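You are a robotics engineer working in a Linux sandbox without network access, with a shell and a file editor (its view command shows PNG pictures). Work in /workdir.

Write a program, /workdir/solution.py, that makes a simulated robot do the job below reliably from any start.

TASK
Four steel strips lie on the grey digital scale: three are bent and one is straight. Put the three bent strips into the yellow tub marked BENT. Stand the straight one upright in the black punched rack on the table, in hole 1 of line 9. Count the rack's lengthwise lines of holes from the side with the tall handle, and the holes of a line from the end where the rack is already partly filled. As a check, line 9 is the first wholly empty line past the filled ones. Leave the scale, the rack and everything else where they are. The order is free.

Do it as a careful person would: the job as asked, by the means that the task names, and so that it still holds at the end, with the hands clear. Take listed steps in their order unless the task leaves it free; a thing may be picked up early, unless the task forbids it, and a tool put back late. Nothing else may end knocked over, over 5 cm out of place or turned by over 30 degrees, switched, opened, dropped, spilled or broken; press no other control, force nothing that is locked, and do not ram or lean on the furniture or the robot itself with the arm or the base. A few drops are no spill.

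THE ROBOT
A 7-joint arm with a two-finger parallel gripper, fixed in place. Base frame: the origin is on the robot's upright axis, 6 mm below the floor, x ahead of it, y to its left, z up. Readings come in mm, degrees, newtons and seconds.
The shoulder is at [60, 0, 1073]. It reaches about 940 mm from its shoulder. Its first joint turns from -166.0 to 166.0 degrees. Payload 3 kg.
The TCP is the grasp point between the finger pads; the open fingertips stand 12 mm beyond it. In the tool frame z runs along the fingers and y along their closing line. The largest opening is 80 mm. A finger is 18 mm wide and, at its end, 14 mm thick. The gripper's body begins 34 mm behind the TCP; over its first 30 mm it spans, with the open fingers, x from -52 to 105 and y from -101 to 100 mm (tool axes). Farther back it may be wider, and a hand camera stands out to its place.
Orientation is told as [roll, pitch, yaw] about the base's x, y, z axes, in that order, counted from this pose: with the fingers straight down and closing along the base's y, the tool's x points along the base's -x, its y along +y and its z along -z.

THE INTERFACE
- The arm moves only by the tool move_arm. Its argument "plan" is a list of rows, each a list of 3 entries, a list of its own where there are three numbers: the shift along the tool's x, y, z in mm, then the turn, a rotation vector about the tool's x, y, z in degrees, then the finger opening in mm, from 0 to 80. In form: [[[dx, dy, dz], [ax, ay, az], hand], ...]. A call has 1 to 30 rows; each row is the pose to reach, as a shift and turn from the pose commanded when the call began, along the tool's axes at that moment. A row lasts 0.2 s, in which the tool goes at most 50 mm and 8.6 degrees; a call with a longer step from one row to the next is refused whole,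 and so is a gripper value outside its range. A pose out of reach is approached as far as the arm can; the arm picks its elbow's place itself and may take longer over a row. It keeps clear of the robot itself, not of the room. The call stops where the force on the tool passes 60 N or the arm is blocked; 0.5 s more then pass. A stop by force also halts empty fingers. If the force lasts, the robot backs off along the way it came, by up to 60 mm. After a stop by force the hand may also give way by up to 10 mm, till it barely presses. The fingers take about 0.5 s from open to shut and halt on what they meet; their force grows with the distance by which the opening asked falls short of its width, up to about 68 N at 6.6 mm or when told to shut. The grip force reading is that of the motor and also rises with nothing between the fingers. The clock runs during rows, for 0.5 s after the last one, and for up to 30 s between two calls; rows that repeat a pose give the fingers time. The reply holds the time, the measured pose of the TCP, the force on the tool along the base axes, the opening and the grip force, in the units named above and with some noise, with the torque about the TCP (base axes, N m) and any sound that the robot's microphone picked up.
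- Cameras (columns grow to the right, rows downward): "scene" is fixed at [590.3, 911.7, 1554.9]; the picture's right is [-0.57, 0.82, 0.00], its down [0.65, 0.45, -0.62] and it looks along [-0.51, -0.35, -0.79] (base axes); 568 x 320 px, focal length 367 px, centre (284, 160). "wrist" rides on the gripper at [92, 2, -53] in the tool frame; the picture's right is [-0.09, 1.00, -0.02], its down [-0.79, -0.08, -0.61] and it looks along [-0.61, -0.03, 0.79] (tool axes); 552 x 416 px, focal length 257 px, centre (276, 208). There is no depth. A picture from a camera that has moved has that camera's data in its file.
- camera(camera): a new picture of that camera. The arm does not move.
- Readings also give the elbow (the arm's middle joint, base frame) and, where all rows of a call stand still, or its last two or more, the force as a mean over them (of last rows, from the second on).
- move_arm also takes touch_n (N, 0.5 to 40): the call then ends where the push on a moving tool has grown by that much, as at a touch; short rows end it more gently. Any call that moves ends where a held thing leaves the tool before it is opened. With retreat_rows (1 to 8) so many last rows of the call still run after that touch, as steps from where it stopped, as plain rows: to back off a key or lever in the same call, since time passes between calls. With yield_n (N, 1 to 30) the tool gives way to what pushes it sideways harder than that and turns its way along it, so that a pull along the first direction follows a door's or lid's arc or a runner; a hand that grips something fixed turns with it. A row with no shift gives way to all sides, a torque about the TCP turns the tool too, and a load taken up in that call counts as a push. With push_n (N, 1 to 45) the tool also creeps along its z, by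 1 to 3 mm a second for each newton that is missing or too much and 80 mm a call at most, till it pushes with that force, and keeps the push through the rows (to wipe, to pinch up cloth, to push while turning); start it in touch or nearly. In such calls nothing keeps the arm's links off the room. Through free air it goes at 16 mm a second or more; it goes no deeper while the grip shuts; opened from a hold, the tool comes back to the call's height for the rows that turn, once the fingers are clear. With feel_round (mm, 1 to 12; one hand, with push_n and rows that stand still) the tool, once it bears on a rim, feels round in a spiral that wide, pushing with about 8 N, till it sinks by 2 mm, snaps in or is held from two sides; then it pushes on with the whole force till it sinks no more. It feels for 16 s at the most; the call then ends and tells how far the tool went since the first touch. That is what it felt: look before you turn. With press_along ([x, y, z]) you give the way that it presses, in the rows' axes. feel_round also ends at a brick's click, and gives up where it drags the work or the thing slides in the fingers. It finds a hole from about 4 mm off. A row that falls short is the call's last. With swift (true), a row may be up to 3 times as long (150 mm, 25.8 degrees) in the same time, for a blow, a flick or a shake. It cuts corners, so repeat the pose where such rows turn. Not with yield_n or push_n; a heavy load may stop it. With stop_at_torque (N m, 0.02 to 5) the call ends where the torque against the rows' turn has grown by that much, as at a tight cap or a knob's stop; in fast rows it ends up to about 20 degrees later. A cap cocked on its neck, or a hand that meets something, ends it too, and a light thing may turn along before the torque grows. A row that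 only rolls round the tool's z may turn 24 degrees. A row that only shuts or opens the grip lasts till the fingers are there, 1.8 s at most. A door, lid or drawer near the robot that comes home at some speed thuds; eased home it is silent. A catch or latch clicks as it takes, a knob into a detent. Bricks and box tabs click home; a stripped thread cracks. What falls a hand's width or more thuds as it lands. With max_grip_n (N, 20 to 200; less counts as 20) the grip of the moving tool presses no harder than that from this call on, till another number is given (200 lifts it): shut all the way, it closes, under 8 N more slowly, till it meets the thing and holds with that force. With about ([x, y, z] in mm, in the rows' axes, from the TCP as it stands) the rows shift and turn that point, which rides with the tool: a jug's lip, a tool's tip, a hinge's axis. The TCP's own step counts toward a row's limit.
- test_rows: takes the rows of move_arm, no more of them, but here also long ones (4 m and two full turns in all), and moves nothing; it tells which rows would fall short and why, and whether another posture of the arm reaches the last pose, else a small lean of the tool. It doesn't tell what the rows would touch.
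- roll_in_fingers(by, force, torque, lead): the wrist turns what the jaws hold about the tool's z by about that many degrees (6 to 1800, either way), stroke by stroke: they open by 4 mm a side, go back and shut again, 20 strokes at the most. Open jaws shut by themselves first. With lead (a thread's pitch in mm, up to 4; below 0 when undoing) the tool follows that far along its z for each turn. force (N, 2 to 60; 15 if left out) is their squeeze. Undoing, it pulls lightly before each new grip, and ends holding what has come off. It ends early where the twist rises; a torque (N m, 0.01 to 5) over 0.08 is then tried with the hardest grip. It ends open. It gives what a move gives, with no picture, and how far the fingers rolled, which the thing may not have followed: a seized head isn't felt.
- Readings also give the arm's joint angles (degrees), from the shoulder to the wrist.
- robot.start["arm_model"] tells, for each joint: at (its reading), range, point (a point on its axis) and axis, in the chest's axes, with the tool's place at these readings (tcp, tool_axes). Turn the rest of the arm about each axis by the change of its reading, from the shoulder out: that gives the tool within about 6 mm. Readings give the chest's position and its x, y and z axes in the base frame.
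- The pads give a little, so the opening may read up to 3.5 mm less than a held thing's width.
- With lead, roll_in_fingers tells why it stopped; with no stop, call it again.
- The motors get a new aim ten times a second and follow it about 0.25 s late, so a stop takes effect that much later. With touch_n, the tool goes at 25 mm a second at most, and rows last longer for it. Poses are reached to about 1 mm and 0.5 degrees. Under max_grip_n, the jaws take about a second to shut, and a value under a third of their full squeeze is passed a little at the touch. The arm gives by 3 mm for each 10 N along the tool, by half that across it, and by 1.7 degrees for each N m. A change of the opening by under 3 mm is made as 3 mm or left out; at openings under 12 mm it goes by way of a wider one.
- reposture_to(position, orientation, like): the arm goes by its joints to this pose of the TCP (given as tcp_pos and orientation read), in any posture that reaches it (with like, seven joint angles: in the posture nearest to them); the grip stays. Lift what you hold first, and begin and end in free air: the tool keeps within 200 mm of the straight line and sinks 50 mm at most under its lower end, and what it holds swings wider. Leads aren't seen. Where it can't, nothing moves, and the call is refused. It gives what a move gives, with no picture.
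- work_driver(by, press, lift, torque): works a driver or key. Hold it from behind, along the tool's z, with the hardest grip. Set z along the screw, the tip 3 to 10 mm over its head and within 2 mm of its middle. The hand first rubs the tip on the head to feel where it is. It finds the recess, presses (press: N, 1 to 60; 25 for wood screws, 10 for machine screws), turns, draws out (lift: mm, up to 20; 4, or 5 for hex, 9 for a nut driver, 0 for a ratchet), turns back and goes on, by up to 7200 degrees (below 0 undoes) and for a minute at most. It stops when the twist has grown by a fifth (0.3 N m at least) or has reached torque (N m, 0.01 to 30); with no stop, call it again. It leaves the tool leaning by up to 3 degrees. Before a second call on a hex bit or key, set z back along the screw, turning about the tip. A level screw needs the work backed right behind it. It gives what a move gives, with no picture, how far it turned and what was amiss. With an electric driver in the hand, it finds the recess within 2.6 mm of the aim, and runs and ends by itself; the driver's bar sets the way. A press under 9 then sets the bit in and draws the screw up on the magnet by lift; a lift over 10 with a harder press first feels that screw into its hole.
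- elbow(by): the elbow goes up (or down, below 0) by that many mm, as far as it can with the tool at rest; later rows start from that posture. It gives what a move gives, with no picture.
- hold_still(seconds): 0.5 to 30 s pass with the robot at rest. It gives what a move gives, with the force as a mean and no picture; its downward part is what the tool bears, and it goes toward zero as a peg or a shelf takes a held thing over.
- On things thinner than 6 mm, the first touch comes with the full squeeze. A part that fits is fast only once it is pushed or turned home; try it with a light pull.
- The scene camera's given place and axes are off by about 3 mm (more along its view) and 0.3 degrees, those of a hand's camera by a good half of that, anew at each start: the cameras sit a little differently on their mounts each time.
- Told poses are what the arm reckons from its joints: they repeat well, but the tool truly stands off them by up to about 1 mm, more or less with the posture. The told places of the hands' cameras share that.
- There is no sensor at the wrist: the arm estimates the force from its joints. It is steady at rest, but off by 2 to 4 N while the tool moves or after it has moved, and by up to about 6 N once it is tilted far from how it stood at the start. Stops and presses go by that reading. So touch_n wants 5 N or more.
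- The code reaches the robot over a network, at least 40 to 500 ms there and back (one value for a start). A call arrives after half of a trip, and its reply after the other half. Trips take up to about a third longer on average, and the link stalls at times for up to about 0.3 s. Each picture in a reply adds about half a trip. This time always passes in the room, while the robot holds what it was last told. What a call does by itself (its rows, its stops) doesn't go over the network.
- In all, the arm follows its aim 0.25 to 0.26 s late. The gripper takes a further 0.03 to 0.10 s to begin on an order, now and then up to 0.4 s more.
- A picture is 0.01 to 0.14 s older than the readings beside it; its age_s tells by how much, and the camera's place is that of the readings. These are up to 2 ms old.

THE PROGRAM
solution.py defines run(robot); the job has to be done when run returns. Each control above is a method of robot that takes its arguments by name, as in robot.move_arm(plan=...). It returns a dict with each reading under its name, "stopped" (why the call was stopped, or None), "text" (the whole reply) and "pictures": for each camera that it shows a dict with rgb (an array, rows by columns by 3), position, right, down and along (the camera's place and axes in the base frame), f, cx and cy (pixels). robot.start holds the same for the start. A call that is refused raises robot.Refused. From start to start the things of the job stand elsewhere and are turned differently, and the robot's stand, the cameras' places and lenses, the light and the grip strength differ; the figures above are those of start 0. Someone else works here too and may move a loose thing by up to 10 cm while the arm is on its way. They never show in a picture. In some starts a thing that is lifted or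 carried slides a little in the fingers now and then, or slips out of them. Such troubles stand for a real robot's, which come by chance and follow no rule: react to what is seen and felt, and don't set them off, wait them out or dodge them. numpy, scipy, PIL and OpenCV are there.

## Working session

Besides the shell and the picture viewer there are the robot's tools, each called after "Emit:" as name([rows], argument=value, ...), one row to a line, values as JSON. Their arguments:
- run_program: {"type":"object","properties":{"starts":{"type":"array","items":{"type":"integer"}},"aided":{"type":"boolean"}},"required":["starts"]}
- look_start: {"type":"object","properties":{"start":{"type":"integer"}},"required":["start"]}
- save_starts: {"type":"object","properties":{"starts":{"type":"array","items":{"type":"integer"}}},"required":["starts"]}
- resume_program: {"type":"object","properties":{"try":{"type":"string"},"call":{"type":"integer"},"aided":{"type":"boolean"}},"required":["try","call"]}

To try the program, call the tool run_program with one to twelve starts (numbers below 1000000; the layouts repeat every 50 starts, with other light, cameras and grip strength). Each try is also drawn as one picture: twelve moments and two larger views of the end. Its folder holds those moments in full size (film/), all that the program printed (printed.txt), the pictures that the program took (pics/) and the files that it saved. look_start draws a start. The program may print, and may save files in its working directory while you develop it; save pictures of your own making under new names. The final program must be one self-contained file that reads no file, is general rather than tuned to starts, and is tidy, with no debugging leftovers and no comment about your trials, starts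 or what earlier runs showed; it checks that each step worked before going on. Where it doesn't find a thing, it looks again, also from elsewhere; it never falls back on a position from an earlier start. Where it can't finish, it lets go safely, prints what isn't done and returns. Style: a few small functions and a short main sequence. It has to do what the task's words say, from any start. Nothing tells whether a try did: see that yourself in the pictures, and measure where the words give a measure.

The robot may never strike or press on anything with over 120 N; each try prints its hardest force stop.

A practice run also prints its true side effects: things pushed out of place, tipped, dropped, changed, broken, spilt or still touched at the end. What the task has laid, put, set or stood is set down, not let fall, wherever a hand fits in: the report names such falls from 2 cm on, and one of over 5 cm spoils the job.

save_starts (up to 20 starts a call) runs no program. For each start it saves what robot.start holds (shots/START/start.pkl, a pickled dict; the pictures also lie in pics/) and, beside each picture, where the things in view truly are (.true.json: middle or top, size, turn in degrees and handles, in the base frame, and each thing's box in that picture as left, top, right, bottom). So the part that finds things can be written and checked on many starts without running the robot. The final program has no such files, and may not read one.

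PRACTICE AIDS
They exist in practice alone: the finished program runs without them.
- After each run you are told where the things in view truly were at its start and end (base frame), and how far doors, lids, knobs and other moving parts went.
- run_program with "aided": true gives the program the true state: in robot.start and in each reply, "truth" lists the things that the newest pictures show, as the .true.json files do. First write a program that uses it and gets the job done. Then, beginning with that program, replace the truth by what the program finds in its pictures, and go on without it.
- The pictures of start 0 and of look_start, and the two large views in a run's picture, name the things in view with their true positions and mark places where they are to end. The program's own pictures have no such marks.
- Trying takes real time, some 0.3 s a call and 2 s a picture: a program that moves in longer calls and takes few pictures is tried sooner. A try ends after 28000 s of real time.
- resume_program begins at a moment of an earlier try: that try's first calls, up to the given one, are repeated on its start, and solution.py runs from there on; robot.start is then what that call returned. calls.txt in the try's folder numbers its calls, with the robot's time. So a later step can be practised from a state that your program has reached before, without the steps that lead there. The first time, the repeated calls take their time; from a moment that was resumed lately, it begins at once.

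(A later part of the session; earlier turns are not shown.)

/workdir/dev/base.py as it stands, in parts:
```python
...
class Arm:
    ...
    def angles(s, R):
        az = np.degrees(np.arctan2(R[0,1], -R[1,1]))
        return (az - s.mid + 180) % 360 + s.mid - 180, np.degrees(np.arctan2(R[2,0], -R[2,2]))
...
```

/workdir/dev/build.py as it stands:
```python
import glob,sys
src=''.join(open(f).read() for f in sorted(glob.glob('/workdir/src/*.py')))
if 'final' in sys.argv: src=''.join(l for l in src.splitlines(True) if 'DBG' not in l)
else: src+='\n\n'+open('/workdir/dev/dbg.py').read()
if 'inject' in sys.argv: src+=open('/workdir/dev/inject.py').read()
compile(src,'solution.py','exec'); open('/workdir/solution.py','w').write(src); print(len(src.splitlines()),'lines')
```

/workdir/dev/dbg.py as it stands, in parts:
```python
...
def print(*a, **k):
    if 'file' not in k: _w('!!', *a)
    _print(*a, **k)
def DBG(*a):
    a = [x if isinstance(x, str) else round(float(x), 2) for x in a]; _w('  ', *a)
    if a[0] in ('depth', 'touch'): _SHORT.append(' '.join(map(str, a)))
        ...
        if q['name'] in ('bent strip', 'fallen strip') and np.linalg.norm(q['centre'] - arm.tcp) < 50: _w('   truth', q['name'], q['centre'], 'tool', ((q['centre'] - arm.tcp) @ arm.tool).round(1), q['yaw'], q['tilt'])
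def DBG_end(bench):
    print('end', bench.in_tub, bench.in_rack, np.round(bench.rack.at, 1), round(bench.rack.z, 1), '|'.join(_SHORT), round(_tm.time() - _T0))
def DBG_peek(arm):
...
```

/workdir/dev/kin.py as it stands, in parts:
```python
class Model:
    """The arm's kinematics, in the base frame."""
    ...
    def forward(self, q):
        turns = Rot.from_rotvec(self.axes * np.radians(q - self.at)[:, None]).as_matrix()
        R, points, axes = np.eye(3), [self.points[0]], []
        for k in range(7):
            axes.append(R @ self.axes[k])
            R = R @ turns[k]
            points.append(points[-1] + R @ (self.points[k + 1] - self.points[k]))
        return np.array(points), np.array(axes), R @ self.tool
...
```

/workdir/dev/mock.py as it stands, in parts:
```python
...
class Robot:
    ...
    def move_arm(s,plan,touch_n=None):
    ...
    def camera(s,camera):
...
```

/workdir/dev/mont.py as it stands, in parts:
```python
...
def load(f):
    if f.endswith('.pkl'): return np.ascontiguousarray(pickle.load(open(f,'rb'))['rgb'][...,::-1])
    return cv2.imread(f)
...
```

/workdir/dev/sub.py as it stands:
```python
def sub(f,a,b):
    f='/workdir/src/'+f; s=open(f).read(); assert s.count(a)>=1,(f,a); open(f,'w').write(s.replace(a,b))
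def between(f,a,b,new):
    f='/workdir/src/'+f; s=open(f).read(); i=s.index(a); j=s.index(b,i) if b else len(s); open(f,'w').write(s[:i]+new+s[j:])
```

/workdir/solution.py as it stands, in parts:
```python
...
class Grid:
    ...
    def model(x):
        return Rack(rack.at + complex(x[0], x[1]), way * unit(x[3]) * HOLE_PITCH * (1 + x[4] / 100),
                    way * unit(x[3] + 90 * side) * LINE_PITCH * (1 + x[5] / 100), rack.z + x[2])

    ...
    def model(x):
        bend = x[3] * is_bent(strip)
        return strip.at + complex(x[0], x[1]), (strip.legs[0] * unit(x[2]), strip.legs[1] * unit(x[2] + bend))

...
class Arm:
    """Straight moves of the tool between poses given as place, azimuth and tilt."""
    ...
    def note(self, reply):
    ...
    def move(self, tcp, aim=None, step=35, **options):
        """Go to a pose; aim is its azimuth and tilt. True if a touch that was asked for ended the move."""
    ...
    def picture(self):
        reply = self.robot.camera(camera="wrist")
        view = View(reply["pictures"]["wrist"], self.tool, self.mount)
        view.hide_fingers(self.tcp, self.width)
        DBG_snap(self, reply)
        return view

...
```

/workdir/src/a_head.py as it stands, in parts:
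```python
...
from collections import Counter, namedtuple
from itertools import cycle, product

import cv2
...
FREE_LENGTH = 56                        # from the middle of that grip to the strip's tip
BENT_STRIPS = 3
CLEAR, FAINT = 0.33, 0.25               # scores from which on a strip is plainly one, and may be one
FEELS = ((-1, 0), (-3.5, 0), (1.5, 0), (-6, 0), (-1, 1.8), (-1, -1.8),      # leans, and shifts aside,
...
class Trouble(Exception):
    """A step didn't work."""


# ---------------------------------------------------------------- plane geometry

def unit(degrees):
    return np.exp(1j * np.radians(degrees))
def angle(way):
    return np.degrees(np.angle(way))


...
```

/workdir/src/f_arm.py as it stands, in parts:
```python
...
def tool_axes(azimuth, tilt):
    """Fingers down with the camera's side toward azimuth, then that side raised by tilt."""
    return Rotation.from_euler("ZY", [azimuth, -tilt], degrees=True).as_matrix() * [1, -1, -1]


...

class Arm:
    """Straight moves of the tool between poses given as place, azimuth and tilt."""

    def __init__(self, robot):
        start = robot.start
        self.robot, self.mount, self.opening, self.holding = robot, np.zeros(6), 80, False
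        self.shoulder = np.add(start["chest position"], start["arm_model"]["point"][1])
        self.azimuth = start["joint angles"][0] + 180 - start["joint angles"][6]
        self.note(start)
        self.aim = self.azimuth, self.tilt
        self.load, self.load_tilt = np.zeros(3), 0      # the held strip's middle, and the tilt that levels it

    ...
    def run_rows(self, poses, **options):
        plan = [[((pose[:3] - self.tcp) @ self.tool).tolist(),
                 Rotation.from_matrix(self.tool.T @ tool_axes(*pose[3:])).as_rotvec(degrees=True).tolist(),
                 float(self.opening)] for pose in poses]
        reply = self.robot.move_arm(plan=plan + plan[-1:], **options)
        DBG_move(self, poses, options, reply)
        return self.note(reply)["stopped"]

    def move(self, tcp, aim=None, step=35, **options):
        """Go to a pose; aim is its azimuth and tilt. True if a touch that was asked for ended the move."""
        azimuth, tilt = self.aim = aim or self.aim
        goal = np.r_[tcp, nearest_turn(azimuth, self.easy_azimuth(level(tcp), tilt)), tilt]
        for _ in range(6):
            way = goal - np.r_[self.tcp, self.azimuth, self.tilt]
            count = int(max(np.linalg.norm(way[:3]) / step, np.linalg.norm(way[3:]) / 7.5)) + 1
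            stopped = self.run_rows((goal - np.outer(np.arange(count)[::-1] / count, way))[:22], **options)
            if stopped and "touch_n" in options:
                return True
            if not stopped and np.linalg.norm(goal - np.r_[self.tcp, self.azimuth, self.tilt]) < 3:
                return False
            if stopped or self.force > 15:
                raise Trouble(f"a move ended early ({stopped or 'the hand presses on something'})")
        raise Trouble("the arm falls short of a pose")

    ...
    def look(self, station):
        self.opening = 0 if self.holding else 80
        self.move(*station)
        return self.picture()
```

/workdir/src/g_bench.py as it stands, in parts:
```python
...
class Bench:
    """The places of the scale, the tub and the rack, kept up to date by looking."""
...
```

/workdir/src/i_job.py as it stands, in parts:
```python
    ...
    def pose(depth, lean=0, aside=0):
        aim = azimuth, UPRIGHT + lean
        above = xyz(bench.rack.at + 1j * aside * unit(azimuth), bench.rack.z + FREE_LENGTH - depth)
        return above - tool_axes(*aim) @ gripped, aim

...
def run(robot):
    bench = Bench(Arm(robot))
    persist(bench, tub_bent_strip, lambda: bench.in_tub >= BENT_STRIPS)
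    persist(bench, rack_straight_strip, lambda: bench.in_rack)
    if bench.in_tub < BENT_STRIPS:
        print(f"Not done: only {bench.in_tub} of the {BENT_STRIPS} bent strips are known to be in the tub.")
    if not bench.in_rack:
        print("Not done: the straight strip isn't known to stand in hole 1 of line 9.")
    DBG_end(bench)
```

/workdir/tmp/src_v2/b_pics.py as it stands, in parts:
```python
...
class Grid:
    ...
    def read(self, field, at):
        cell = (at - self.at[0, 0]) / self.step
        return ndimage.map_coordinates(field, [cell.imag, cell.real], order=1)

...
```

```bash
cd /workdir && python3 dev/build.py && python3 - <<'E'
import pickle,numpy as np,glob
for d in sorted(glob.glob('shots/*'),key=lambda s:int(s.split('/')[1])):
    s=pickle.load(open(d+'/start.pkl','rb'))
    print(d, s['tcp_pos'], s['orientation'], np.round(s['joint angles']), s['elbow'])
s=pickle.load(open('shots/7/start.pkl','rb'))
print(s['arm_model']); print(s.keys())
E
cat runs/018_start7/printed.txt | head -30; head -20 runs/018_start7/log.txt; cat runs/020_start7/printed.txt | head -40; cat runs/021_start7/printed.txt | head -40; ls shots/7/pics runs/018_start7 runs/018_start7/film
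```

```text
1130 lines
shots/0 [141.0, 351.3, 1030.1] [0.0, 0.0, 0.0] [ 76. -31.   2. 155.   1.  56.  76.] [34.9, -87.2, 1387.1]
shots/1 [412.9, 362.1, 1031.6] [0.0, 0.1, 0.1] [ 46.  -4.   0. 130.   0.  55.  46.] [99.9, 40.9, 1395.0]
shots/2 [-203.9, 519.0, 1021.1] [0.0, 0.0, 0.0] [128.   9. -11. 115.   2.  56. 116.] [-5.9, 110.7, 1372.9]
shots/4 [377.2, 304.9, 1105.9] [0.2, 0.1, -0.1] [ 44. -20.   0. 135.   0.  65.  44.] [36.9, -22.1, 1398.0]
shots/5 [206.0, 313.7, 1054.5] [-0.1, -0.2, 0.0] [ 59. -36.   6. 155.   4.  61.  62.] [-8.0, -97.0, 1377.0]
shots/7 [-123.9, 361.8, 1039.4] [0.0, 0.0, 0.1] [ 52. -45.  59. 144.  40.  69.  85.] [-114.1, -110.1, 1326.0]
shots/9 [335.5, 429.5, 1117.5] [-0.1, 0.0, 0.2] [ 57.  -8.   0. 121.  -0.  67.  57.] [80.0, 31.1, 1397.9]
shots/18 [205.1, 425.4, 1100.7] [0.0, 0.0, 0.0] [ 70. -18.   1. 134.   0.  64.  71.] [51.9, -18.9, 1398.9]
shots/27 [396.5, 107.2, 1026.0] [0.0, 0.0, 0.0] [ 20. -32.  -2. 157.  -2.  55.  19.] [-30.1, -36.9, 1385.0]
shots/37 [-9.6, 425.7, 1031.8] [0.0, 0.1, 0.1] [ 51. -25.  47. 143.  22.  57.  82.] [-39.1, -27.0, 1383.1]
shots/40 [-100.5, 458.7, 1076.6] [-0.1, 0.0, 0.1] [ 75. -13.  32. 130.   8.  61. 103.] [17.0, 10.0, 1397.1]
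shots/47 [-97.7, 420.6, 1057.4] [0.0, 0.0, 0.0] [ 85. -18.  24. 138.   8.  58. 104.] [24.9, -19.8, 1397.3]
shots/50 [443.8, 295.1, 1082.0] [0.0, 0.0, 0.0] [ 37. -11.   0. 130.   0.  62.  38.] [75.0, 12.1, 1398.8]
shots/54 [407.6, 263.2, 1076.2] [0.0, 0.0, 0.0] [ 35. -20.   2. 139.   1.  61.  36.] [34.9, -13.2, 1398.0]
shots/59 [337.5, 446.6, 1087.1] [0.0, 0.0, 0.0] [ 58.  -4.   0. 121.   0.  63.  58.] [91.1, 48.9, 1393.9]
shots/68 [-63.0, 481.4, 1038.6] [0.0, 0.0, 0.0] [ 33. -18.  68. 130.  20.  58.  89.] [-40.0, 26.1, 1383.0]
shots/77 [417.4, -2.3, 1019.0] [0.0, 0.0, 0.0] [  0. -30.  -1. 157.  -0.  54.   0.] [-29.0, -2.1, 1386.9]
shots/100 [23.3, 517.7, 1072.1] [0.0, 0.1, 0.1] [ 58.  -6.  36. 124.   4.  61.  91.] [37.9, 54.1, 1393.9]
{'at': [52.32, -45.04, 58.86, 144.35, 40.51, 68.83, 84.6], 'range': [[-164.0, 164.0], [-99.0, 99.0], [-164.0, 164.0], [6.0, 174.0], [-164.0, 164.0], [-33.0, 179.0], [-209.0, 119.0]], 'point': [[60.0, 0.0, 0.0], [60.0, 0.0, 0.0], [-76.7, -176.9, 223.3], [-114.1, -109.9, 253.5], [-132.0, 274.2, 173.4], [-132.0, 274.2, 173.4], [-123.8, 361.8, 66.4]], 'axis': [[0.0, 0.0, 1.0], [-0.7914, 0.6113, 0.0], [-0.4325, -0.56, 0.7067], [-0.779, -0.1625, -0.6056], [0.0869, 0.9285, -0.361], [-0.9956, 0.0933, 0.0003], [-0.0002, 0.0001, -1.0]], 'slides': [False, False, False, False, False, False, False], 'tcp': [-123.8, 361.8, -33.6], 'tool_axes': [[-1.0, -0.0009, 0.0002], [-0.0009, 1.0, 0.0001], [-0.0002, 0.0001, -1.0]]}
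dict_keys(['stopped', 'text', 'clock', 'tcp_pos', 'orientation', 'wrist_force', 'wrist_torque', 'gripper_width', 'gripper_force', 'joint angles', 'elbow', 'chest position', 'chest axes', 'pictures', 'arm_model'])
A step didn't work: the arm falls short of a pose.
A step didn't work: the arm falls short of a pose.
A step didn't work: the arm falls short of a pose.
A step didn't work: the arm falls short of a pose.
A step didn't work: the arm falls short of a pose.
A step didn't work: the arm falls short of a pose.
A step didn't work: the arm falls short of a pose.
A step didn't work: the arm falls short of a pose.
A step didn't work: the arm falls short of a pose.
A step didn't work: the arm falls short of a pose.
Not done: only 0 of the 3 bent strips are known to be in the tub.
Not done: the straight strip isn't known to stand in hole 1 of line 9.
Traceback (most recent call last):
  File "solution.py", line 1107, in run
    DBG_end(bench)
    ~~~~~~~^^^^^^^
  File "solution.py", line 1128, in DBG_end
    print('end', bench.in_tub, bench.in_rack, np.round(bench.rack.at, 1), round(bench.rack.z, 1), '|'.join(_SHORT), round(_tm.time() - _T0))
                                                       ^^^^^^^^^^^^^
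AttributeError: 'NoneType' object has no attribute 'at'
   scale 0.76 0.25 0.3
go [240.6, 477.4, 1032.2, 219.9, 16.0] 11  err [-309.5, -98.1, 5.8] F [-1.3, -0.9, 0.5] w 80.0 q [24, -77, 65, 142, 64, 96, 52] t 3.2 
go [240.6, 477.4, 1032.2, 219.9, 16.0] 10  err [-309.7, -98.1, 5.9] F [-1.0, -0.9, 0.3] w 80.0 q [24, -77, 65, 142, 64, 96, 52] t 4.0 
go [240.6, 477.4, 1032.2, 219.9, 16.0] 10  err [-309.7, -98.1, 5.9] F [-1.0, -0.9, 0.2] w 80.0 q [24, -77, 65, 142, 64, 96, 52] t 4.7 
go [240.6, 477.4, 1032.2, 219.9, 16.0] 10  err [-309.7, -98.1, 5.9] F [-1.0, -0.8, 0.3] w 80.0 q [24, -77, 65, 142, 64, 96, 52] t 5.5 
go [240.6, 477.4, 1032.2, 219.9, 16.0] 10  err [-309.7, -98.1, 5.9] F [-1.1, -0.9, 0.3] w 80.0 q [24, -77, 65, 142, 64, 96, 52] t 6.2 
go [240.6, 477.4, 1032.2, 219.9, 16.0] 10  err [-309.7, -98.1, 5.9] F [-1.1, -0.8, 0.3] w 80.0 q [24, -77, 65, 142, 64, 96, 52] t 7.0 
!! A step didn't work: the arm falls short of a pose.
   scale 0.76 0.25 0.3
go [240.6, 477.4, 1032.2, 219.9, 16.0] 10  err [-309.7, -98.1, 5.9] F [-1.1, -1.0, 0.2] w 80.0 q [24, -77, 65, 142, 64, 96, 52] t 8.9 
go [240.6, 477.4, 1032.2, 219.9, 16.0] 10  err [-309.7, -98.1, 5.9] F [-1.2, -0.9, 0.2] w 80.0 q [24, -77, 65, 142, 64, 96, 52] t 9.7 
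go [240.6, 477.4, 1032.2, 219.9, 16.0] 10  err [-309.7, -98.1, 5.9] F [-1.1, -1.0, 0.2] w 80.0 q [24, -77, 65, 142, 64, 96, 52] t 10.4 
go [240.6, 477.4, 1032.2, 219.9, 16.0] 10  err [-309.7, -98.1, 5.9] F [-1.1, -0.9, 0.3] w 80.0 q [24, -77, 65, 142, 64, 96, 52] t 11.2 
go [240.6, 477.4, 1032.2, 219.9, 16.0] 10  err [-309.7, -98.1, 5.9] F [-1.1, -0.9, 0.4] w 80.0 q [24, -77, 65, 142, 64, 96, 52] t 11.9 
go [240.6, 477.4, 1032.2, 219.9, 16.0] 10  err [-309.7, -98.1, 5.9] F [-1.1, -0.8, 0.2] w 80.0 q [24, -77, 65, 142, 64, 96, 52] t 12.7 
!! A step didn't work: the arm falls short of a pose.
   scale 0.76 0.25 0.3
go [240.6, 477.4, 1032.2, 219.9, 16.0] 10  err [-309.7, -98.1, 5.9] F [-1.1, -0.8, 0.2] w 80.0 q [24, -77, 65, 142, 64, 96, 52] t 14.5 
go [240.6, 477.4, 1032.2, 219.9, 16.0] 10  err [-309.7, -98.1, 5.9] F [-1.1, -0.9, 0.2] w 80.0 q [24, -77, 65, 142, 64, 96, 52] t 15.3 
go [240.6, 477.4, 1032.2, 219.9, 16.0] 10  err [-309.7, -98.1, 5.9] F [-1.1, -0.9, 0.2] w 80.0 q [24, -77, 65, 142, 64, 96, 52] t 16.1 
would fall short: row 1 (row 1: the arm would meet the robot's body; short by 323.0 mm and 36.0 degrees; another posture of the arm reaches the last pose)
refused it found no way there; nothing moved
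back [-123.8, 361.8, 1039.4] [0.0, 0.0, 0.0] [52.3, -45.0, 58.9, 144.4, 40.5, 68.8, 84.6] [-114.1, -110.0, 1327.0] 0.9 None
elbow [-123.8, 361.8, 1039.4] [0.0, 0.0, 0.0] [52.3, -45.0, 58.9, 144.4, 40.5, 68.8, 84.6] [-113.7, -109.9, 1326.0] 1.7 None
would fall short: row 1 (row 1: the arm would meet the robot's body; short by 323.0 mm and 36.0 degrees; another posture of the arm reaches the last pose)
Traceback (most recent call last):
  File "solution.py", line 1145, in run
    raise RuntimeError('end of experiment')
RuntimeError: end of experiment
480 0 0 would fall short: row 2 (row 2: the arm would meet the robot's body; short by 334.0 mm and 35.0 degrees; another posture of the ar
480 0 120 would fall short: row 2 (row 2: the arm would meet the robot's body; short by 371.0 mm and 37.0 degrees; another posture of the ar
480 -15 0 would fall short: row 1, 2 (row 1: the arm would meet the robot's body; short by 56.0 mm and 0.0 degrees; another posture of the a
480 -15 120 would fall short: row 1, 2 (row 1: the arm would meet the robot's body; short by 88.0 mm and 0.0 degrees; another posture of the a
560 0 0 would fall short: row 2 (row 2: the arm would meet the robot's body; short by 248.0 mm and 25.0 degrees; another posture of the ar
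560 0 120 would fall short: row 2 (row 2: the arm would meet the robot's body; short by 304.0 mm and 29.0 degrees; another posture of the ar
560 -15 0 would fall short: row 1, 2 (row 1: the arm would meet the robot's body; short by 11.0 mm and 0.0 degrees; another posture of the a
560 -15 120 would fall short: row 1, 2 (row 1: the arm would meet the robot's body; short by 30.0 mm and 0.0 degrees; another posture of the a
{'stopped': None, 'text': "would fall short: row 1, 2 (row 1: the arm would meet the robot's body; short by 30.0 mm and 0.0 degrees; another posture of the arm reaches the last pose)", 'would fall short': "row 1, 2 (row 1: the arm would meet the robot's body; short by 30.0 mm and 0.0 degrees; another posture of the arm reaches the last pose)", 'truth': [{'name': 'fallen strip', 'centre': [214.0, 533.0, 764.0], 'size': [64.0, 5.0, 2.0], 'yaw': -82.0, 'tilt': 0, 'foot_top_z': [763.0, 765.0]}, {'name': 'next free hole in row nine', 'top': [395.0, 581.0, 752.0], 'size': [8.0, 8.0], 'yaw': 41.0}, {'name': 'bent strip', 'centre': [269.0, 421.0, 764.0], 'size': [61.0, 12.0, 2.0], 'yaw': 129.0, 'tilt': 0, 'foot_top_z': [763.0, 765.0]}, {'name': 'reject tub', 'centre': [53.0, 675.0, 770.0], 'size': [150.0, 105.0, 50.0], 'yaw': 147.0, 'tilt': 0, 'foot_top_z': [745.0, 795.0]}, {'name': 'bent strip', 'centre': [191.0, 468.0, 764.0], 'size': [58.0, 18.0, 2.0], 'yaw': -124.0, 'tilt': 0, 'foot_top_z': [763.0, 765.0]}, {'name': 'bent strip', 'centre': [273.0, 492.0, 764.0], 'size': [61.0, 14.0, 2.0], 'yaw': -166.0, 'tilt': 0, 'foot_top_z': [763.0, 765.0]}, {'name': 'digital scale tare button', 'centre': [140.0, 492.0, 764.0], 'handles': [[140.0, 492.0, 765.0]], 'moves': 'slides', 'axis': [0.0, 0.0, -1.0], 'now': -0.0, 'shut_open': [0.0, 2.0]}]}
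here refused it found no way there; nothing moved
any refused it found no way there; nothing moved
move [-157.4, 427.3, 1039.0] [27.6, -58.8, 73.7, 129.6, 56.1, 81.6, 75.9] [-206.1, -49.9, 1256.1] 3.6 None
move [-193.7, 499.5, 1039.8] [13.0, -58.3, 82.8, 113.9, 58.2, 83.4, 78.9] [-215.1, 20.0, 1248.0] 6.0 None
the arm falls short of a pose
move [-1.5, 489.5, 1036.2] [-7.4, -83.9, 69.0, 123.7, 76.1, 109.9, 28.8] [-238.0, 116.7, 1136.0] 13.6 None
refused it found no way there; nothing moved
Traceback (most recent call last):
  File "solution.py", line 1151, in run
    raise RuntimeError('end of experiment')
RuntimeError: end of experiment
runs/018_start7:
calls.txt
film
film.png
log.txt
pics
printed.txt
solution.py

runs/018_start7/film:
00_0s.png
01_5s.png
02_11s.png
03_17s.png
04_22s.png
05_28s.png
06_34s.png
07_40s.png
08_45s.png
09_51s.png
10_57s.png
11_58s.png

shots/7/pics:
000_scene.json
000_scene.png
000_scene.true.json
000_wrist.json
000_wrist.png
000_wrist.true.json
```

View /workdir/runs/018_start7/film.png

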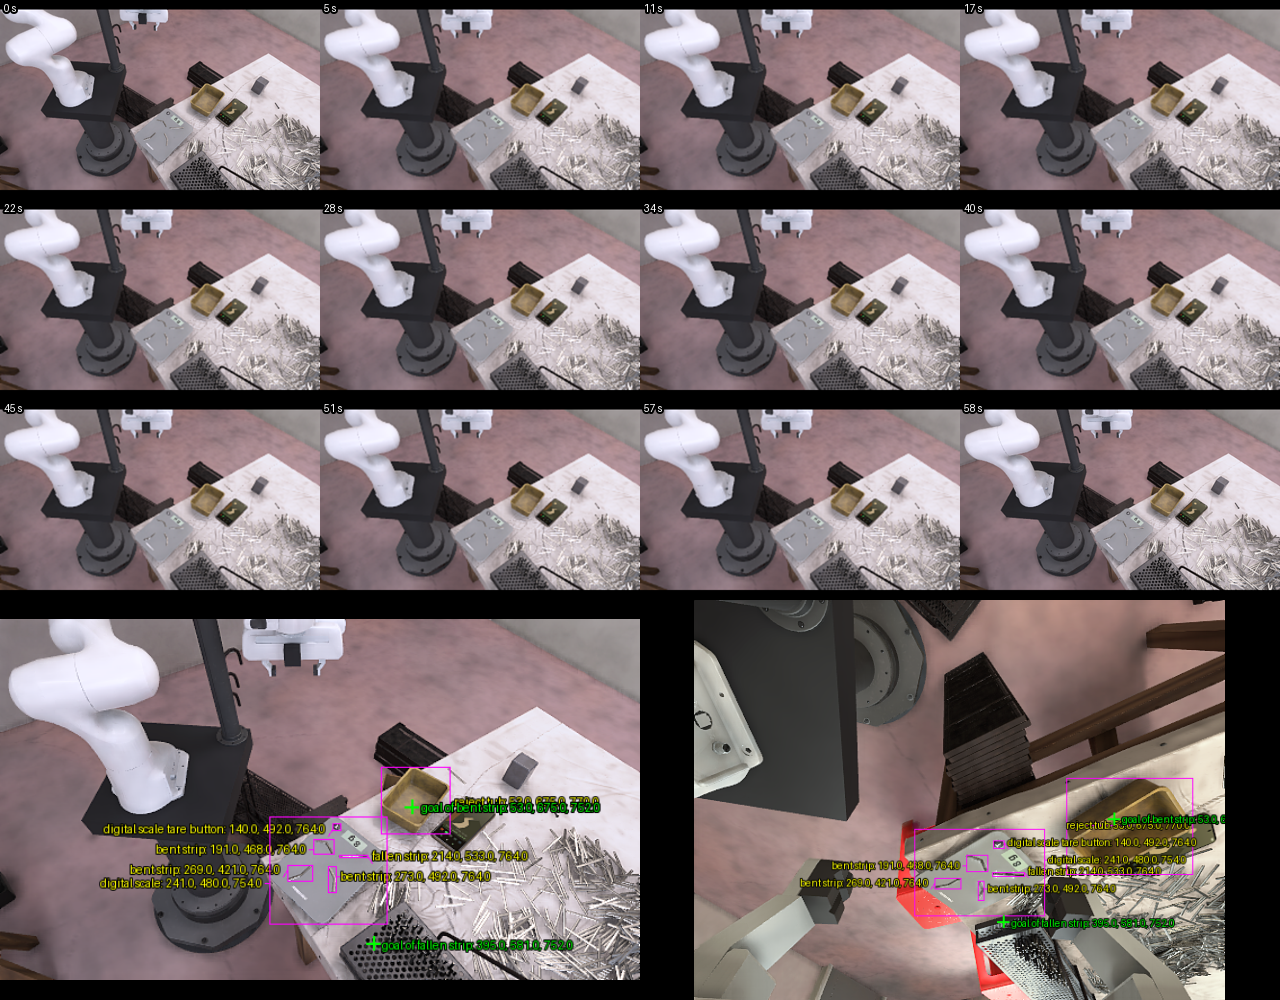

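```bash
cd /workdir && cat > dev/hook.py <<'E'
import pickle,numpy as np
from scipy.spatial.transform import Rotation as Rot
exec(open('/workdir/dev/kin.py').read())
s=pickle.load(open('/workdir/shots/7/start.pkl','rb')); M=Model(s); MAST=np.array([-156,174.])
def caps(q):
    P,A,T=M.forward(np.array(q,float)); w=P[4]; t=P[7]
    return dict(upper=(P[1],P[2]-50*A[2],60),elbow=(P[3]-60*A[3],P[3]+60*A[3],60),fore=(w-330*A[4],w-210*A[4],58),
      plate=(w-200*A[4]+80*A[5],w-20*A[4]+80*A[5],28),wrist=(w-10*A[5],w+70*A[5],48),j7=(P[6]+70*-T[:,2]-107*T[:,2],t-60*T[:,2],45),
      hand=(t-60*T[:,2]-75*T[:,1],t-60*T[:,2]+75*T[:,1],35),cam=(t-60*T[:,2],t-60*T[:,2]+90*T[:,0],30),fing=(t-45*T[:,1],t+45*T[:,1],15)),P,T
def clear(q):
    c,P,T=caps(q); out={}
    for k,(a,b,r) in c.items():
        pts=a+np.linspace(0,1,15)[:,None]*(b-a); out[k]=np.linalg.norm(pts[:,:2]-MAST,axis=1).min()-r-20
    k=min(out,key=out.get); return out[k],k,P
def wind(q):
    c,P,T=caps(q); pts=np.array([P[1],P[3],c['fore'][0],c['fore'][1],c['plate'][0],c['plate'][1],P[4],P[6],P[7]])
    z=(pts[:,0]-MAST[0])+1j*(pts[:,1]-MAST[1]); return np.degrees(np.angle(z[1:]/z[:-1]).sum())
def path(ws,n=8,show=True):
    m=1e9
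    for a,b in zip(ws,ws[1:]):
        for q in np.linspace(a,b,n+1)[1:]:
            d,k,P=clear(q); m=min(m,d)
            if show: print(q.round(), round(d),k,'wrist',P[4].round(),'tcp',P[7].round())
        if show: print()
    return m
if __name__=='__main__':
    q0=np.array(s['joint angles'])
    for q in (q0,[24,-77,65,142,64,96,52],[27.6,-58.8,73.7,129.6,56.1,81.6,75.9],[13.0,-58.3,82.8,113.9,58.2,83.4,78.9],[-7.4,-83.9,69.0,123.7,76.1,109.9,28.8],[128,9,-11,115,2,56,116],[85,-18,24,138,8,58,104]): print(q,clear(q)[:2],wind(q))
    q1=q0.copy(); q1[3]=70
    path([q0,q1,[50,-30,0,70,0,60,50],[50,-15,0,130,0,65,50]])
E
python3 dev/hook.py
```

```text
[ 52.3 -45.   58.9 144.4  40.5  68.8  84.6] (np.float64(16.710310080346588), 'fore') -241.04238382538773
[24, -77, 65, 142, 64, 96, 52] (np.float64(-3.444760289211473), 'fore') -254.52653974440915
[27.6, -58.8, 73.7, 129.6, 56.1, 81.6, 75.9] (np.float64(1.7423449101776498), 'fore') -231.0074513415961
[13.0, -58.3, 82.8, 113.9, 58.2, 83.4, 78.9] (np.float64(20.493021489043144), 'fore') -224.74404858023104
[-7.4, -83.9, 69.0, 123.7, 76.1, 109.9, 28.8] (np.float64(12.528057557449984), 'elbow') -257.20981245844524
[128, 9, -11, 115, 2, 56, 116] (np.float64(25.605573663254305), 'fore') 137.46066244078878
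[85, -18, 24, 138, 8, 58, 104] (np.float64(-10.768532249215646), 'plate') 114.94937947906304
[ 52. -45.  59. 135.  40.  69.  85.] 23 fore wrist [-171.  278. 1296.] tcp [-178.  391. 1101.]
[ 52. -45.  59. 126.  40.  69.  85.] 36 fore wrist [-209.  271. 1346.] tcp [-233.  406. 1168.]
[ 52. -45.  59. 116.  40.  69.  85.] 46 wrist wrist [-245.  254. 1397.] tcp [-287.  407. 1237.]
[ 52. -45.  59. 107.  40.  69.  85.] 57 wrist wrist [-277.  228. 1445.] tcp [-339.  394. 1307.]
[ 52. -45.  59.  98.  40.  69.  85.] 73 wrist wrist [-304.  192. 1490.] tcp [-387.  368. 1376.]
[ 52. -45.  59.  89.  40.  69.  85.] 96 wrist wrist [-327.  149. 1531.] tcp [-430.  328. 1442.]
[ 52. -45.  59.  79.  40.  69.  85.] 125 wrist wrist [-344.   99. 1567.] tcp [-467.  277. 1503.]
[ 52. -45.  59.  70.  40.  69.  85.] 160 wrist wrist [-355.   44. 1596.] tcp [-496.  215. 1558.]

[ 52. -43.  52.  70.  35.  68.  80.] 103 wrist wrist [-301.   66. 1633.] tcp [-416.  259. 1618.]
[ 52. -41.  44.  70.  30.  67.  76.] 48 wrist wrist [-243.   83. 1664.] tcp [-326.  292. 1669.]
[ 51. -39.  37.  70.  25.  66.  72.] -16 j7 wrist [-182.   96. 1690.] tcp [-229.  314. 1712.]
[ 51. -38.  29.  70.  20.  64.  67.] -36 j7 wrist [-119.  103. 1709.] tcp [-128.  325. 1745.]
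[ 51. -36.  22.  70.  15.  63.  63.] -1 wrist wrist [ -56.  104. 1724.] tcp [ -26.  322. 1769.]
[ 51. -34.  15.  70.  10.  62.  59.] 40 wrist wrist [   6.  100. 1732.] tcp [  75.  308. 1783.]
[ 50. -32.   7.  70.   5.  61.  54.] 100 wrist wrist [  66.   90. 1736.] tcp [ 173.  281. 1788.]
[ 50. -30.   0.  70.   0.  60.  50.] 149 plate wrist [ 123.   75. 1735.] tcp [ 263.  242. 1786.]

[ 50. -28.   0.  78.   0.  61.  50.] 149 elbow wrist [ 164.  124. 1703.] tcp [ 308.  296. 1715.]
[ 50. -26.   0.  85.   0.  61.  50.] 146 elbow wrist [ 201.  168. 1663.] tcp [ 345.  339. 1635.]
[ 50. -24.   0.  92.   0.  62.  50.] 143 elbow wrist [ 234.  207. 1614.] tcp [ 372.  372. 1549.]
[ 50. -22.   0. 100.   0.  62.  50.] 141 elbow wrist [ 261.  239. 1560.] tcp [ 390.  393. 1458.]
[ 50. -21.   0. 108.   0.  63.  50.] 139 elbow wrist [ 282.  264. 1501.] tcp [ 397.  402. 1366.]
[ 50. -19.   0. 115.   0.  64.  50.] 138 elbow wrist [ 296.  281. 1439.] tcp [ 395.  399. 1274.]
[ 50. -17.   0. 122.   0.  64.  50.] 138 elbow wrist [ 304.  291. 1375.] tcp [ 383.  385. 1187.]
[ 50. -15.   0. 130.   0.  65.  50.] 137 elbow wrist [ 305.  292. 1312.] tcp [ 361.  359. 1105.]
```

```bash
cd /workdir && cat > tmp/hk.py <<'E'
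import sys; sys.path.insert(0,'dev')
from hook import *
from scipy.optimize import least_squares
rng=np.random.default_rng(0); fam=[]; R0=np.diag([-1.,1,-1]); q0=np.array(s['joint angles'])
while len(fam)<40:
    p=np.array([rng.uniform(-300,0),rng.uniform(280,560),rng.uniform(1010,1120)]); j3=rng.uniform(0,100)
    def f(x):
        q=np.insert(x,2,j3); P,A,T=M.forward(q); return np.r_[(P[7]-p)/300,Rot.from_matrix(R0@T.T).as_rotvec()]
    r=least_squares(f,np.delete(q0,2)); q=np.insert(r.x,2,j3)
    if r.cost<1e-8 and (q>M.low).all() and (q<M.high).all() and clear(q)[0]>0 and wind(q)<-150 and q[1]>-60: fam.append(q)
np.save('tmp/fam.npy',fam); print(np.array(fam).round()[:14])
E
python3 tmp/hk.py; cat > tmp/hk2.py <<'E'
import sys; sys.path.insert(0,'dev')
from hook import *
fam=np.load('tmp/fam.npy'); fam=np.vstack([s['joint angles'],fam]); N=np.nan
def ways(q,st):
    ws=[q]
    for a in st: a=np.array(a,float); ws.append(np.where(np.isnan(a),ws[-1],a))
    return ws
for st in ([[N,N,N,70,N,N,N],[N,-30,N,30,0,10,N],[45,-30,0,30,0,10,45],[45,-15,0,130,0,65,45]],
           [[N,N,N,70,N,N,N],[N,-40,N,45,0,10,N],[45,-30,0,60,0,10,45],[45,-15,0,130,0,65,45]],
           [[N,N,N,60,N,0,N],[45,-40,0,45,0,0,45],[45,-15,0,130,0,65,45]],
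           [[N,-45,N,60,N,0,N],[45,-40,0,45,0,0,45],[45,-15,0,130,0,65,45]],
           [[N,-30,N,30,N,0,N],[45,-30,0,30,0,0,45],[45,-15,0,130,0,65,45]],
           [[N,N,N,30,N,0,N],[45,-20,0,30,0,0,45],[45,-15,0,130,0,65,45]],
           [[N,N,N,30,N,0,N],[45,-15,0,130,0,65,45]],
           [[N,N,N,50,N,0,N],[30,-30,0,50,0,0,30],[30,-15,0,130,0,65,30]],
           ):
    res=[]; far=0; low=[]
    for q in fam:
        ws=ways(q,st); m=1e9; zc=9999
        for a,b in zip(ws,ws[1:]):
            for qq in np.linspace(a,b,11)[1:]:
                d,k,P=clear(qq); m=min(m,d); far=max(far,-P[7][0])
                if d<0: zc=min(zc,P[7][2],P[4][2])
        res.append(m); low.append(zc)
    print(round(res[0]),np.percentile(res,[0,10,25,50]).round(),'far',round(far),'lowest clash',np.sort(low)[:6].round())
E
python3 tmp/hk2.py
```

```text
[[ 64. -36.  65. 130.  34.  71. 111.]
 [ 65. -37.  58. 146.  36.  62.  98.]
 [  6. -43.  96.  92.  43.  85.  99.]
 [ -0. -58.  84. 107.  58.  86.  73.]
 [ 57. -34.  73. 132.  36.  65. 110.]
 [ 73. -31.  48. 136.  24.  68. 107.]
 [ 12. -49.  91. 113.  51.  74.  85.]
 [ 11. -57.  76. 110.  54.  90.  77.]
 [ 11. -57.  85. 107.  57.  85.  84.]
 [ 44. -56.  60. 151.  49.  73.  70.]
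 [ 30. -37.  88. 116.  40.  71. 102.]
 [  8. -43.  96. 102.  44.  77.  93.]
 [ 43. -48.  65. 127.  43.  82.  91.]
 [  6. -56.  89. 106.  57.  81.  82.]]
21 [-31.   6.  13.  17.] far 577 lowest clash [1073. 1392. 1447. 9999. 9999. 9999.]
12 [-54. -51. -47. -34.] far 605 lowest clash [1073. 1392. 1447. 1691. 1692. 1694.]
22 [-39.   7.  14.  19.] far 632 lowest clash [1093. 1451. 1550. 9999. 9999. 9999.]
22 [-30.  10.  16.  21.] far 609 lowest clash [1271. 1398. 9999. 9999. 9999. 9999.]
19 [-28.  -1.  13.  19.] far 539 lowest clash [1117. 1444. 1484. 1581. 1610. 9999.]
25 [-36.  11.  16.  25.] far 714 lowest clash [1436. 1576. 9999. 9999. 9999. 9999.]
-45 [-65. -59. -54. -43.] far 714 lowest clash [1436. 1576. 1615. 1618. 1621. 1624.]
23 [-43. -35. -16.   5.] far 670 lowest clash [1101. 1491. 1500. 1696. 1703. 1705.]
```

```bash
cd /workdir && python3 dev/build.py && cat >> solution.py <<'E'

def run(robot):
    arm = Arm(robot); model = robot.start["arm_model"]
    def pose_at(joints):
        tcp, tool = np.array(model["tcp"]), np.transpose(model["tool_axes"])
        for point, axis, turn in reversed(list(zip(model["point"], model["axis"], joints - model["at"]))):
            R = Rotation.from_rotvec(np.multiply(axis, turn), degrees=True).as_matrix()
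            tcp, tool = point + R @ (tcp - point), R @ tool
        return tcp + robot.start["chest position"], Rotation.from_matrix(tool * [-1,1,-1]).as_euler("xyz", degrees=True)
    N = np.nan; q = np.array(robot.start["joint angles"])
    for st in ([N,-45,N,60,N,0,N],[45,-40,0,45,0,0,45],[45,-15,0,130,0,65,45]):
        goal = np.where(np.isnan(st), q, st)
        for qq in np.linspace(q, goal, 5)[1:]:
            p, o = pose_at(qq)
            try:
                r = robot.reposture_to(position=p.tolist(), orientation=o.tolist(), like=qq.tolist())
                print(qq.round(), r['joint angles'], r['tcp_pos'], r['wrist_force'], r['clock'], r['stopped']); arm.note(r)
            except robot.Refused as e: print(qq.round(), 'refused', e)
        q = goal
    arm.azimuth = 180
    try:
        arm.move(np.array([330, 400, 1150.]), (330, 0)); arm.move(np.array([330, 400, 1150.]), (380, -40)); arm.picture()
    except Trouble as e: print(e)
    raise RuntimeError('end of experiment')
E
```

```text
1130 lines
```

Emit:
run_program(starts=[7], aided=true)

```text
start 7: the program crashed; ended at 25 s after 15 calls; force stops 0; side effects: none; picture: runs/023_start7/film.png
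truly, at the start (base frame, mm): fallen strip middle [214.0, 533.0, 764.0], turned -82.0 degrees; next free hole in row nine top [395.0, 581.0, 752.0], turned 41.0 degrees; bent strip middle [269.0, 421.0, 764.0], turned 129.0 degrees; reject tub middle [53.0, 675.0, 770.0], turned 147.0 degrees; bent strip middle [191.0, 468.0, 764.0], turned -124.0 degrees; bent strip middle [273.0, 492.0, 764.0], turned -166.0 degrees; digital scale tare button middle [140.0, 492.0, 764.0], slid to -0.0 (shut 0.0, open 2.0)
truly, at the end (base frame, mm): fallen strip middle [214.0, 533.0, 764.0], turned -82.0 degrees; next free hole in row nine top [395.0, 581.0, 752.0], turned 41.0 degrees; bent strip middle [269.0, 421.0, 764.0], turned 129.0 degrees; reject tub middle [53.0, 675.0, 770.0], turned 147.0 degrees; bent strip middle [191.0, 468.0, 764.0], turned -124.0 degrees; bent strip middle [273.0, 492.0, 764.0], turned -166.0 degrees; digital scale middle [241.0, 480.0, 754.0], turned -129.0 degrees; digital scale tare button middle [140.0, 492.0, 764.0], slid to -0.0 (shut 0.0, open 2.0); steel strip middle [306.0, 601.0, 757.0], turned -177.0 degrees; steel strip middle [298.0, 586.0, 750.0], turned 163.0 degrees; steel strip middle [295.0, 607.0, 759.0], turned 156.0 degrees; steel strip middle [304.0, 581.0, 746.0], turned 160.0 degrees; steel strip middle [305.0, 587.0, 747.0], turned 174.0 degrees; steel strip middle [316.0, 599.0, 752.0], turned 157.0 degrees
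truly, parts that move: digital scale tare button slides from 0 (shut) to 2 (open) mm: -0 at the start, -0 to -0 on the way, -0 at the end
[ 52. -45.  59. 123.  40.  52.  85.] [52.4, -44.9, 58.8, 123.2, 40.4, 51.6, 84.9] [-251.8, 452.4, 1237.4] [0.2, 0.7, 0.2] 1.3 None
[ 52. -45.  59. 102.  40.  34.  85.] [52.2, -45.2, 58.8, 102.0, 40.4, 34.9, 84.8] [-374.3, 418.7, 1472.6] [-0.6, 0.1, -0.1] 2.7 None
[ 52. -45.  59.  81.  40.  17.  85.] [51.4, -46.0, 58.4, 80.8, 42.6, 18.2, 83.5] [-450.9, 260.5, 1685.6] [0.2, 0.4, -0.6] 4.0 None
[ 52. -45.  59.  60.  40.   0.  85.] [51.2, -46.1, 58.0, 59.3, 44.3, 1.1, 82.9] [-451.7, 16.5, 1821.5] [-0.2, 0.8, -2.0] 5.4 None
[ 50. -44.  44.  56.  30.   0.  75.] [49.1, -44.2, 43.9, 55.3, 35.2, 0.9, 71.4] [-343.0, -6.8, 1896.9] [-1.2, 1.6, -2.9] 6.6 None
[ 49. -42.  29.  52.  20.   0.  65.] [49.1, -42.4, 29.7, 52.3, 20.8, 0.4, 63.6] [-247.6, -54.8, 1943.5] [-1.5, 2.5, -2.0] 7.7 None
[ 47. -41.  15.  49.  10.   0.  55.] [46.4, -41.4, 14.9, 48.8, 12.8, 0.1, 52.3] [-172.0, -115.9, 1966.7] [-0.3, 2.3, -2.7] 8.9 None
[ 45. -40.   0.  45.   0.   0.  45.] [43.7, -40.2, 0.3, 45.2, 4.9, 0.0, 41.0] [-122.3, -182.8, 1971.4] [0.1, 2.5, -2.5] 10.1 None
[ 45. -34.   0.  66.   0.  16.  45.] [43.1, -33.8, 0.5, 66.2, 2.3, 16.4, 43.9] [149.5, 89.5, 1952.3] [-1.4, 3.8, -2.5] 12.2 None
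[ 45. -28.   0.  88.   0.  32.  45.] [43.4, -27.6, 0.9, 87.6, 1.6, 32.3, 44.0] [362.9, 302.7, 1734.4] [-1.7, 2.4, -0.4] 14.3 None
[ 45. -21.   0. 109.   0.  49.  45.] [42.9, -21.4, 1.7, 109.0, 0.9, 48.5, 44.3] [447.9, 388.4, 1407.6] [-1.3, 1.2, 0.7] 16.5 None
[ 45. -15.   0. 130.   0.  65.  45.] [45.2, -15.1, -0.2, 130.2, -0.1, 65.0, 45.1] [390.6, 330.8, 1104.7] [-1.6, -0.3, 0.5] 17.8 None
Traceback (most recent call last):
  File "solution.py", line 1154, in run
    raise RuntimeError('end of experiment')
RuntimeError: end of experiment
```

```bash
cd /workdir && ls runs/023_start7/pics runs/023_start7; cat runs/023_start7/log.txt | tail -5
```

```text
runs/023_start7:
00_v.pkl
calls.txt
film
film.png
log.txt
pics
printed.txt
solution.py

runs/023_start7/pics:
000_scene.json
000_scene.png
000_wrist.json
000_wrist.png
019_wrist.json
019_wrist.png
!! [ 45. -21.   0. 109.   0.  49.  45.] [42.9, -21.4, 1.7, 109.0, 0.9, 48.5, 44.3] [447.9, 388.4, 1407.6] [-1.3, 1.2, 0.7] 16.5 None
!! [ 45. -15.   0. 130.   0.  65.  45.] [45.2, -15.1, -0.2, 130.2, -0.1, 65.0, 45.1] [390.6, 330.8, 1104.7] [-1.6, -0.3, 0.5] 17.8 None
go [330.0, 400.0, 1150.0, 330.0, 0.0] 21  err [1.0, 0.5, 0.5] F [-0.7, -0.1, -0.4] w 80.0 q [65, -14, -8, 122, -2, 72, -92] t 22.8 
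go [330.0, 400.0, 1150.0, 380.0, -40.0] 9  err [0.0, 0.3, 0.8] F [0.0, -1.0, -0.5] w 80.0 q [64, 9, -18, 95, 20, 112, -153] t 25.4 
snap 0 20
```

View /workdir/runs/023_start7/film.png

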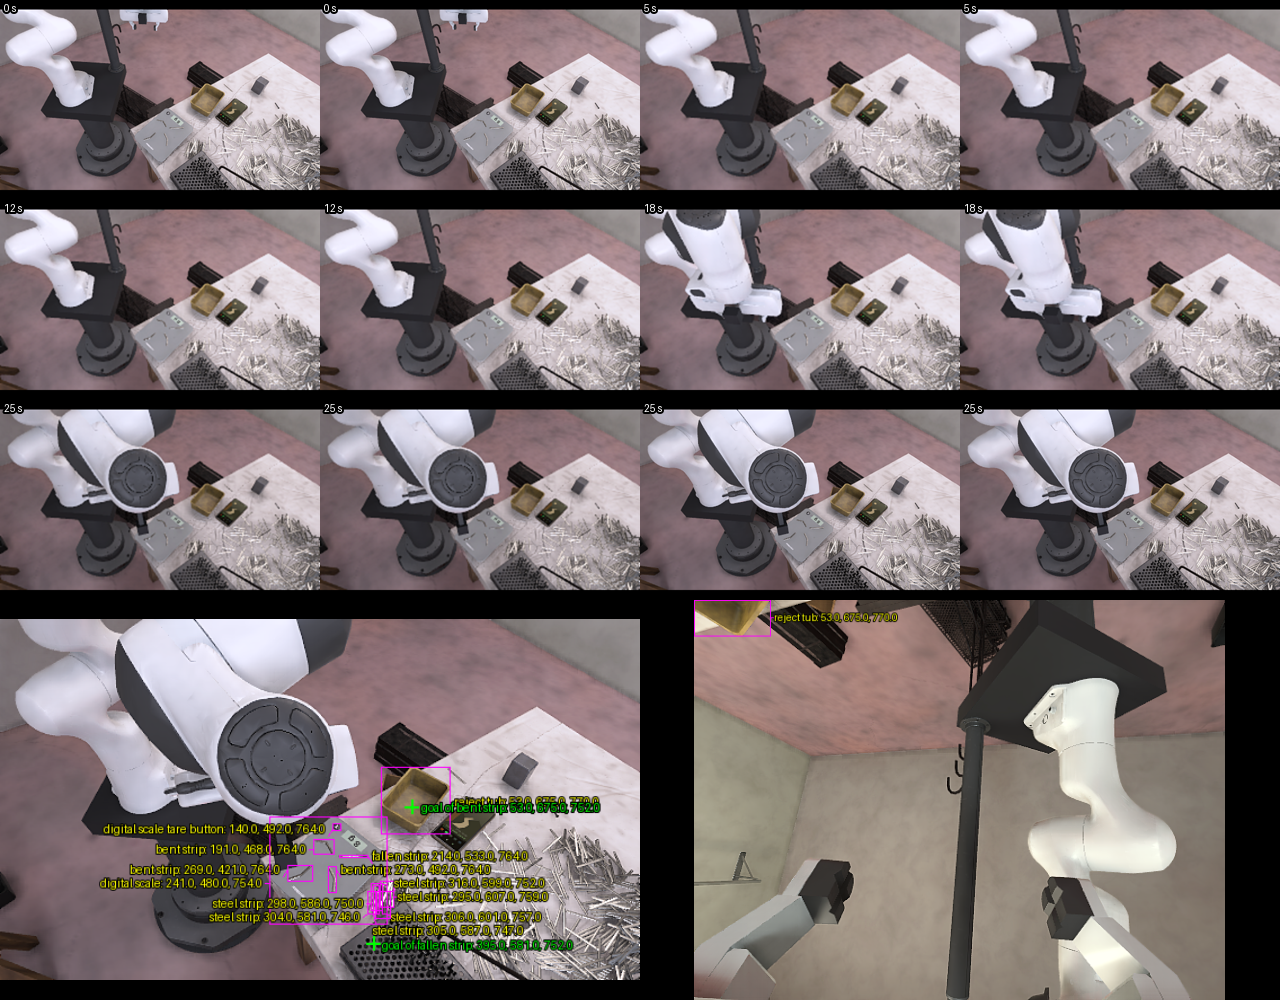

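```bash
cd /workdir && cat dev/sub.py && cat dev/mk.sh && grep -n "def \|class " dev/mock.py | head -40
```

```text
def sub(f,a,b):
    f='/workdir/src/'+f; s=open(f).read(); assert s.count(a)>=1,(f,a); open(f,'w').write(s.replace(a,b))
def between(f,a,b,new):
    f='/workdir/src/'+f; s=open(f).read(); i=s.index(a); j=s.index(b,i) if b else len(s); open(f,'w').write(s[:i]+new+s[j:])
#!/bin/bash
# usage: mk.sh "0" "4 slip1" ...
export OMP_NUM_THREADS=1 OPENBLAS_NUM_THREADS=1
cd /workdir; python3 dev/build.py $B || exit
printf '%s\n' "$@" | xargs -P2 -I{} bash -c 'python3 dev/mock.py {} > "tmp/m_{}.txt" 2>&1'
for s in "$@"; do echo "== $s: unreachable $(grep -c UNREACH "tmp/m_$s.txt")"; grep -v UNREACH "tmp/m_$s.txt" | cut -c1-220 | tail -${TAIL:-6}; done
8:class Robot:
9:    class Refused(Exception): pass
10:    def __init__(s):
23:    def reply(s,stopped=None):
25:    def ground(s,at):
30:    def drop(s):
36:    def move_arm(s,plan,touch_n=None):
67:    def camera(s,camera):
70:        def poly(P,c):
73:        def strips(lo,hi):
```

```bash
cd /workdir && cp -r src tmp/src_v3 && python3 - <<'E'
exec(open('dev/sub.py').read())
sub('a_head.py','from itertools import cycle, product\n','from contextlib import suppress\nfrom itertools import cycle, product\n')
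sub('a_head.py','BENT_STRIPS = 3\n','''UNFOLDED = {1: -45, 3: 60, 5: 0}        # joints, by index, that open the arm upward
OVERHEAD, IN_FRONT = (45, -40, 0, 45, 0, 0, 45), (45, -15, 0, 130, 0, 65, 45)       # postures of the arm
BENT_STRIPS = 3
''')
sub('a_head.py','''    """A step didn't work."""
''','''    """A step didn't work."""


class FallsShort(Trouble):
    """The arm got only part of the way to a pose, and touches nothing."""
''')
between('f_arm.py','class Arm:','        self.aim = self.azimuth, self.tilt\n','''def row(tcp, tool, to_tcp, to_tool, opening):
    """The row of move_arm that leads from one pose to another."""
    turn = Rotation.from_matrix(tool.T @ to_tool).as_rotvec(degrees=True)
    return [((to_tcp - tcp) @ tool).tolist(), turn.tolist(), float(opening)]


def pose_at(start, joints):
    """The TCP and the tool's axes at these joint angles."""
    model = start["arm_model"]
    tcp, tool = np.array(model["tcp"]), np.transpose(model["tool_axes"])
    for k in reversed(range(len(joints))):
        turn = Rotation.from_rotvec(np.multiply(model["axis"][k], joints[k] - model["at"][k]), degrees=True)
        tcp, tool = model["point"][k] + turn.apply(tcp - model["point"][k]), turn.as_matrix() @ tool
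    return tcp + start["chest position"], tool


def unhook(robot):
    """If the arm lies hooked round the robot's own mast, bring it to the front by way of overhead.

    Gives the newest readings.
    """
    start = reply = robot.start
    joints = start["joint angles"]
    DBG('unhook?', robot.test_rows(plan=[row(*pose_at(start, joints), *pose_at(start, IN_FRONT), 80)])["text"])
    if "robot's body" in robot.test_rows(plan=[row(*pose_at(start, joints), *pose_at(start, IN_FRONT), 80)])["text"]:
        postures = [joints, [UNFOLDED.get(k, now) for k, now in enumerate(joints)], OVERHEAD, IN_FRONT]
        for like in np.vstack([np.linspace(*leg, 5)[1:] for leg in zip(postures, postures[1:])]):
            tcp, tool = pose_at(start, like)
            orientation = Rotation.from_matrix(tool * [-1, 1, -1]).as_euler("xyz", degrees=True)
            with suppress(robot.Refused):
                reply = robot.reposture_to(position=tcp.tolist(), orientation=orientation.tolist(), like=like.tolist())
            if reply["stopped"]:
                break
    return reply


class Arm:
    """Straight moves of the tool between poses given as place, azimuth and tilt."""

    def __init__(self, robot, readings):
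        self.robot, self.mount, self.opening, self.holding = robot, np.zeros(6), 80, False
        self.shoulder = np.add(robot.start["chest position"], robot.start["arm_model"]["point"][1])
        self.azimuth = readings["joint angles"][0] + 180 - readings["joint angles"][6]
        self.note(readings)
''')
between('f_arm.py','        plan = [[((pose[:3]','        reply = self.robot.move_arm(plan=plan + plan','''        plan = [row(self.tcp, self.tool, pose[:3], tool_axes(*pose[3:]), self.opening) for pose in poses]
''')
sub('f_arm.py','raise Trouble("the arm falls short of a pose")','raise FallsShort("the arm falls short of a pose")')
sub('f_arm.py','''        self.move(*station)
        return self.picture()''','''        with suppress(FallsShort):
            self.move(*station)
        return self.picture()''')
sub('i_job.py','Bench(Arm(robot))','Bench(Arm(robot, unhook(robot)))')
s=open('dev/dbg.py').read().replace("def DBG_end(bench):\n    print(","def DBG_end(bench):\n    if bench.rack: print(")
open('dev/dbg.py','w').write(s)
s=open('dev/mock.py').read().replace("    def camera(s,camera):","    def test_rows(s,plan): return {'text':'none'}\n    def camera(s,camera):")
open('dev/mock.py','w').write(s)
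E
python3 -c "
import pickle;s=pickle.load(open('/workdir/shots/7/start.pkl','rb'));print(repr(s['stopped']))"
TAIL=3 dev/mk.sh 0 27
```

```text
None
1171 lines
== 0: unreachable 0
end 3 True (389.1+731j) 805.9 touch -0.06|touch 0.0|touch 0.0|touch 0.0|touch -4.95|depth -1.0 0.0 41.81 19
0 t 204 tub [True, True, True, False] hole 0.4
== 27: unreachable 0
end 3 True (711.1+242j) 795.9 touch 0.03|touch 0.0|touch 0.0|touch 0.0|touch -4.95|depth -1.0 0.0 40.21 20
27 t 197 tub [True, True, True, False] hole 0.4
```

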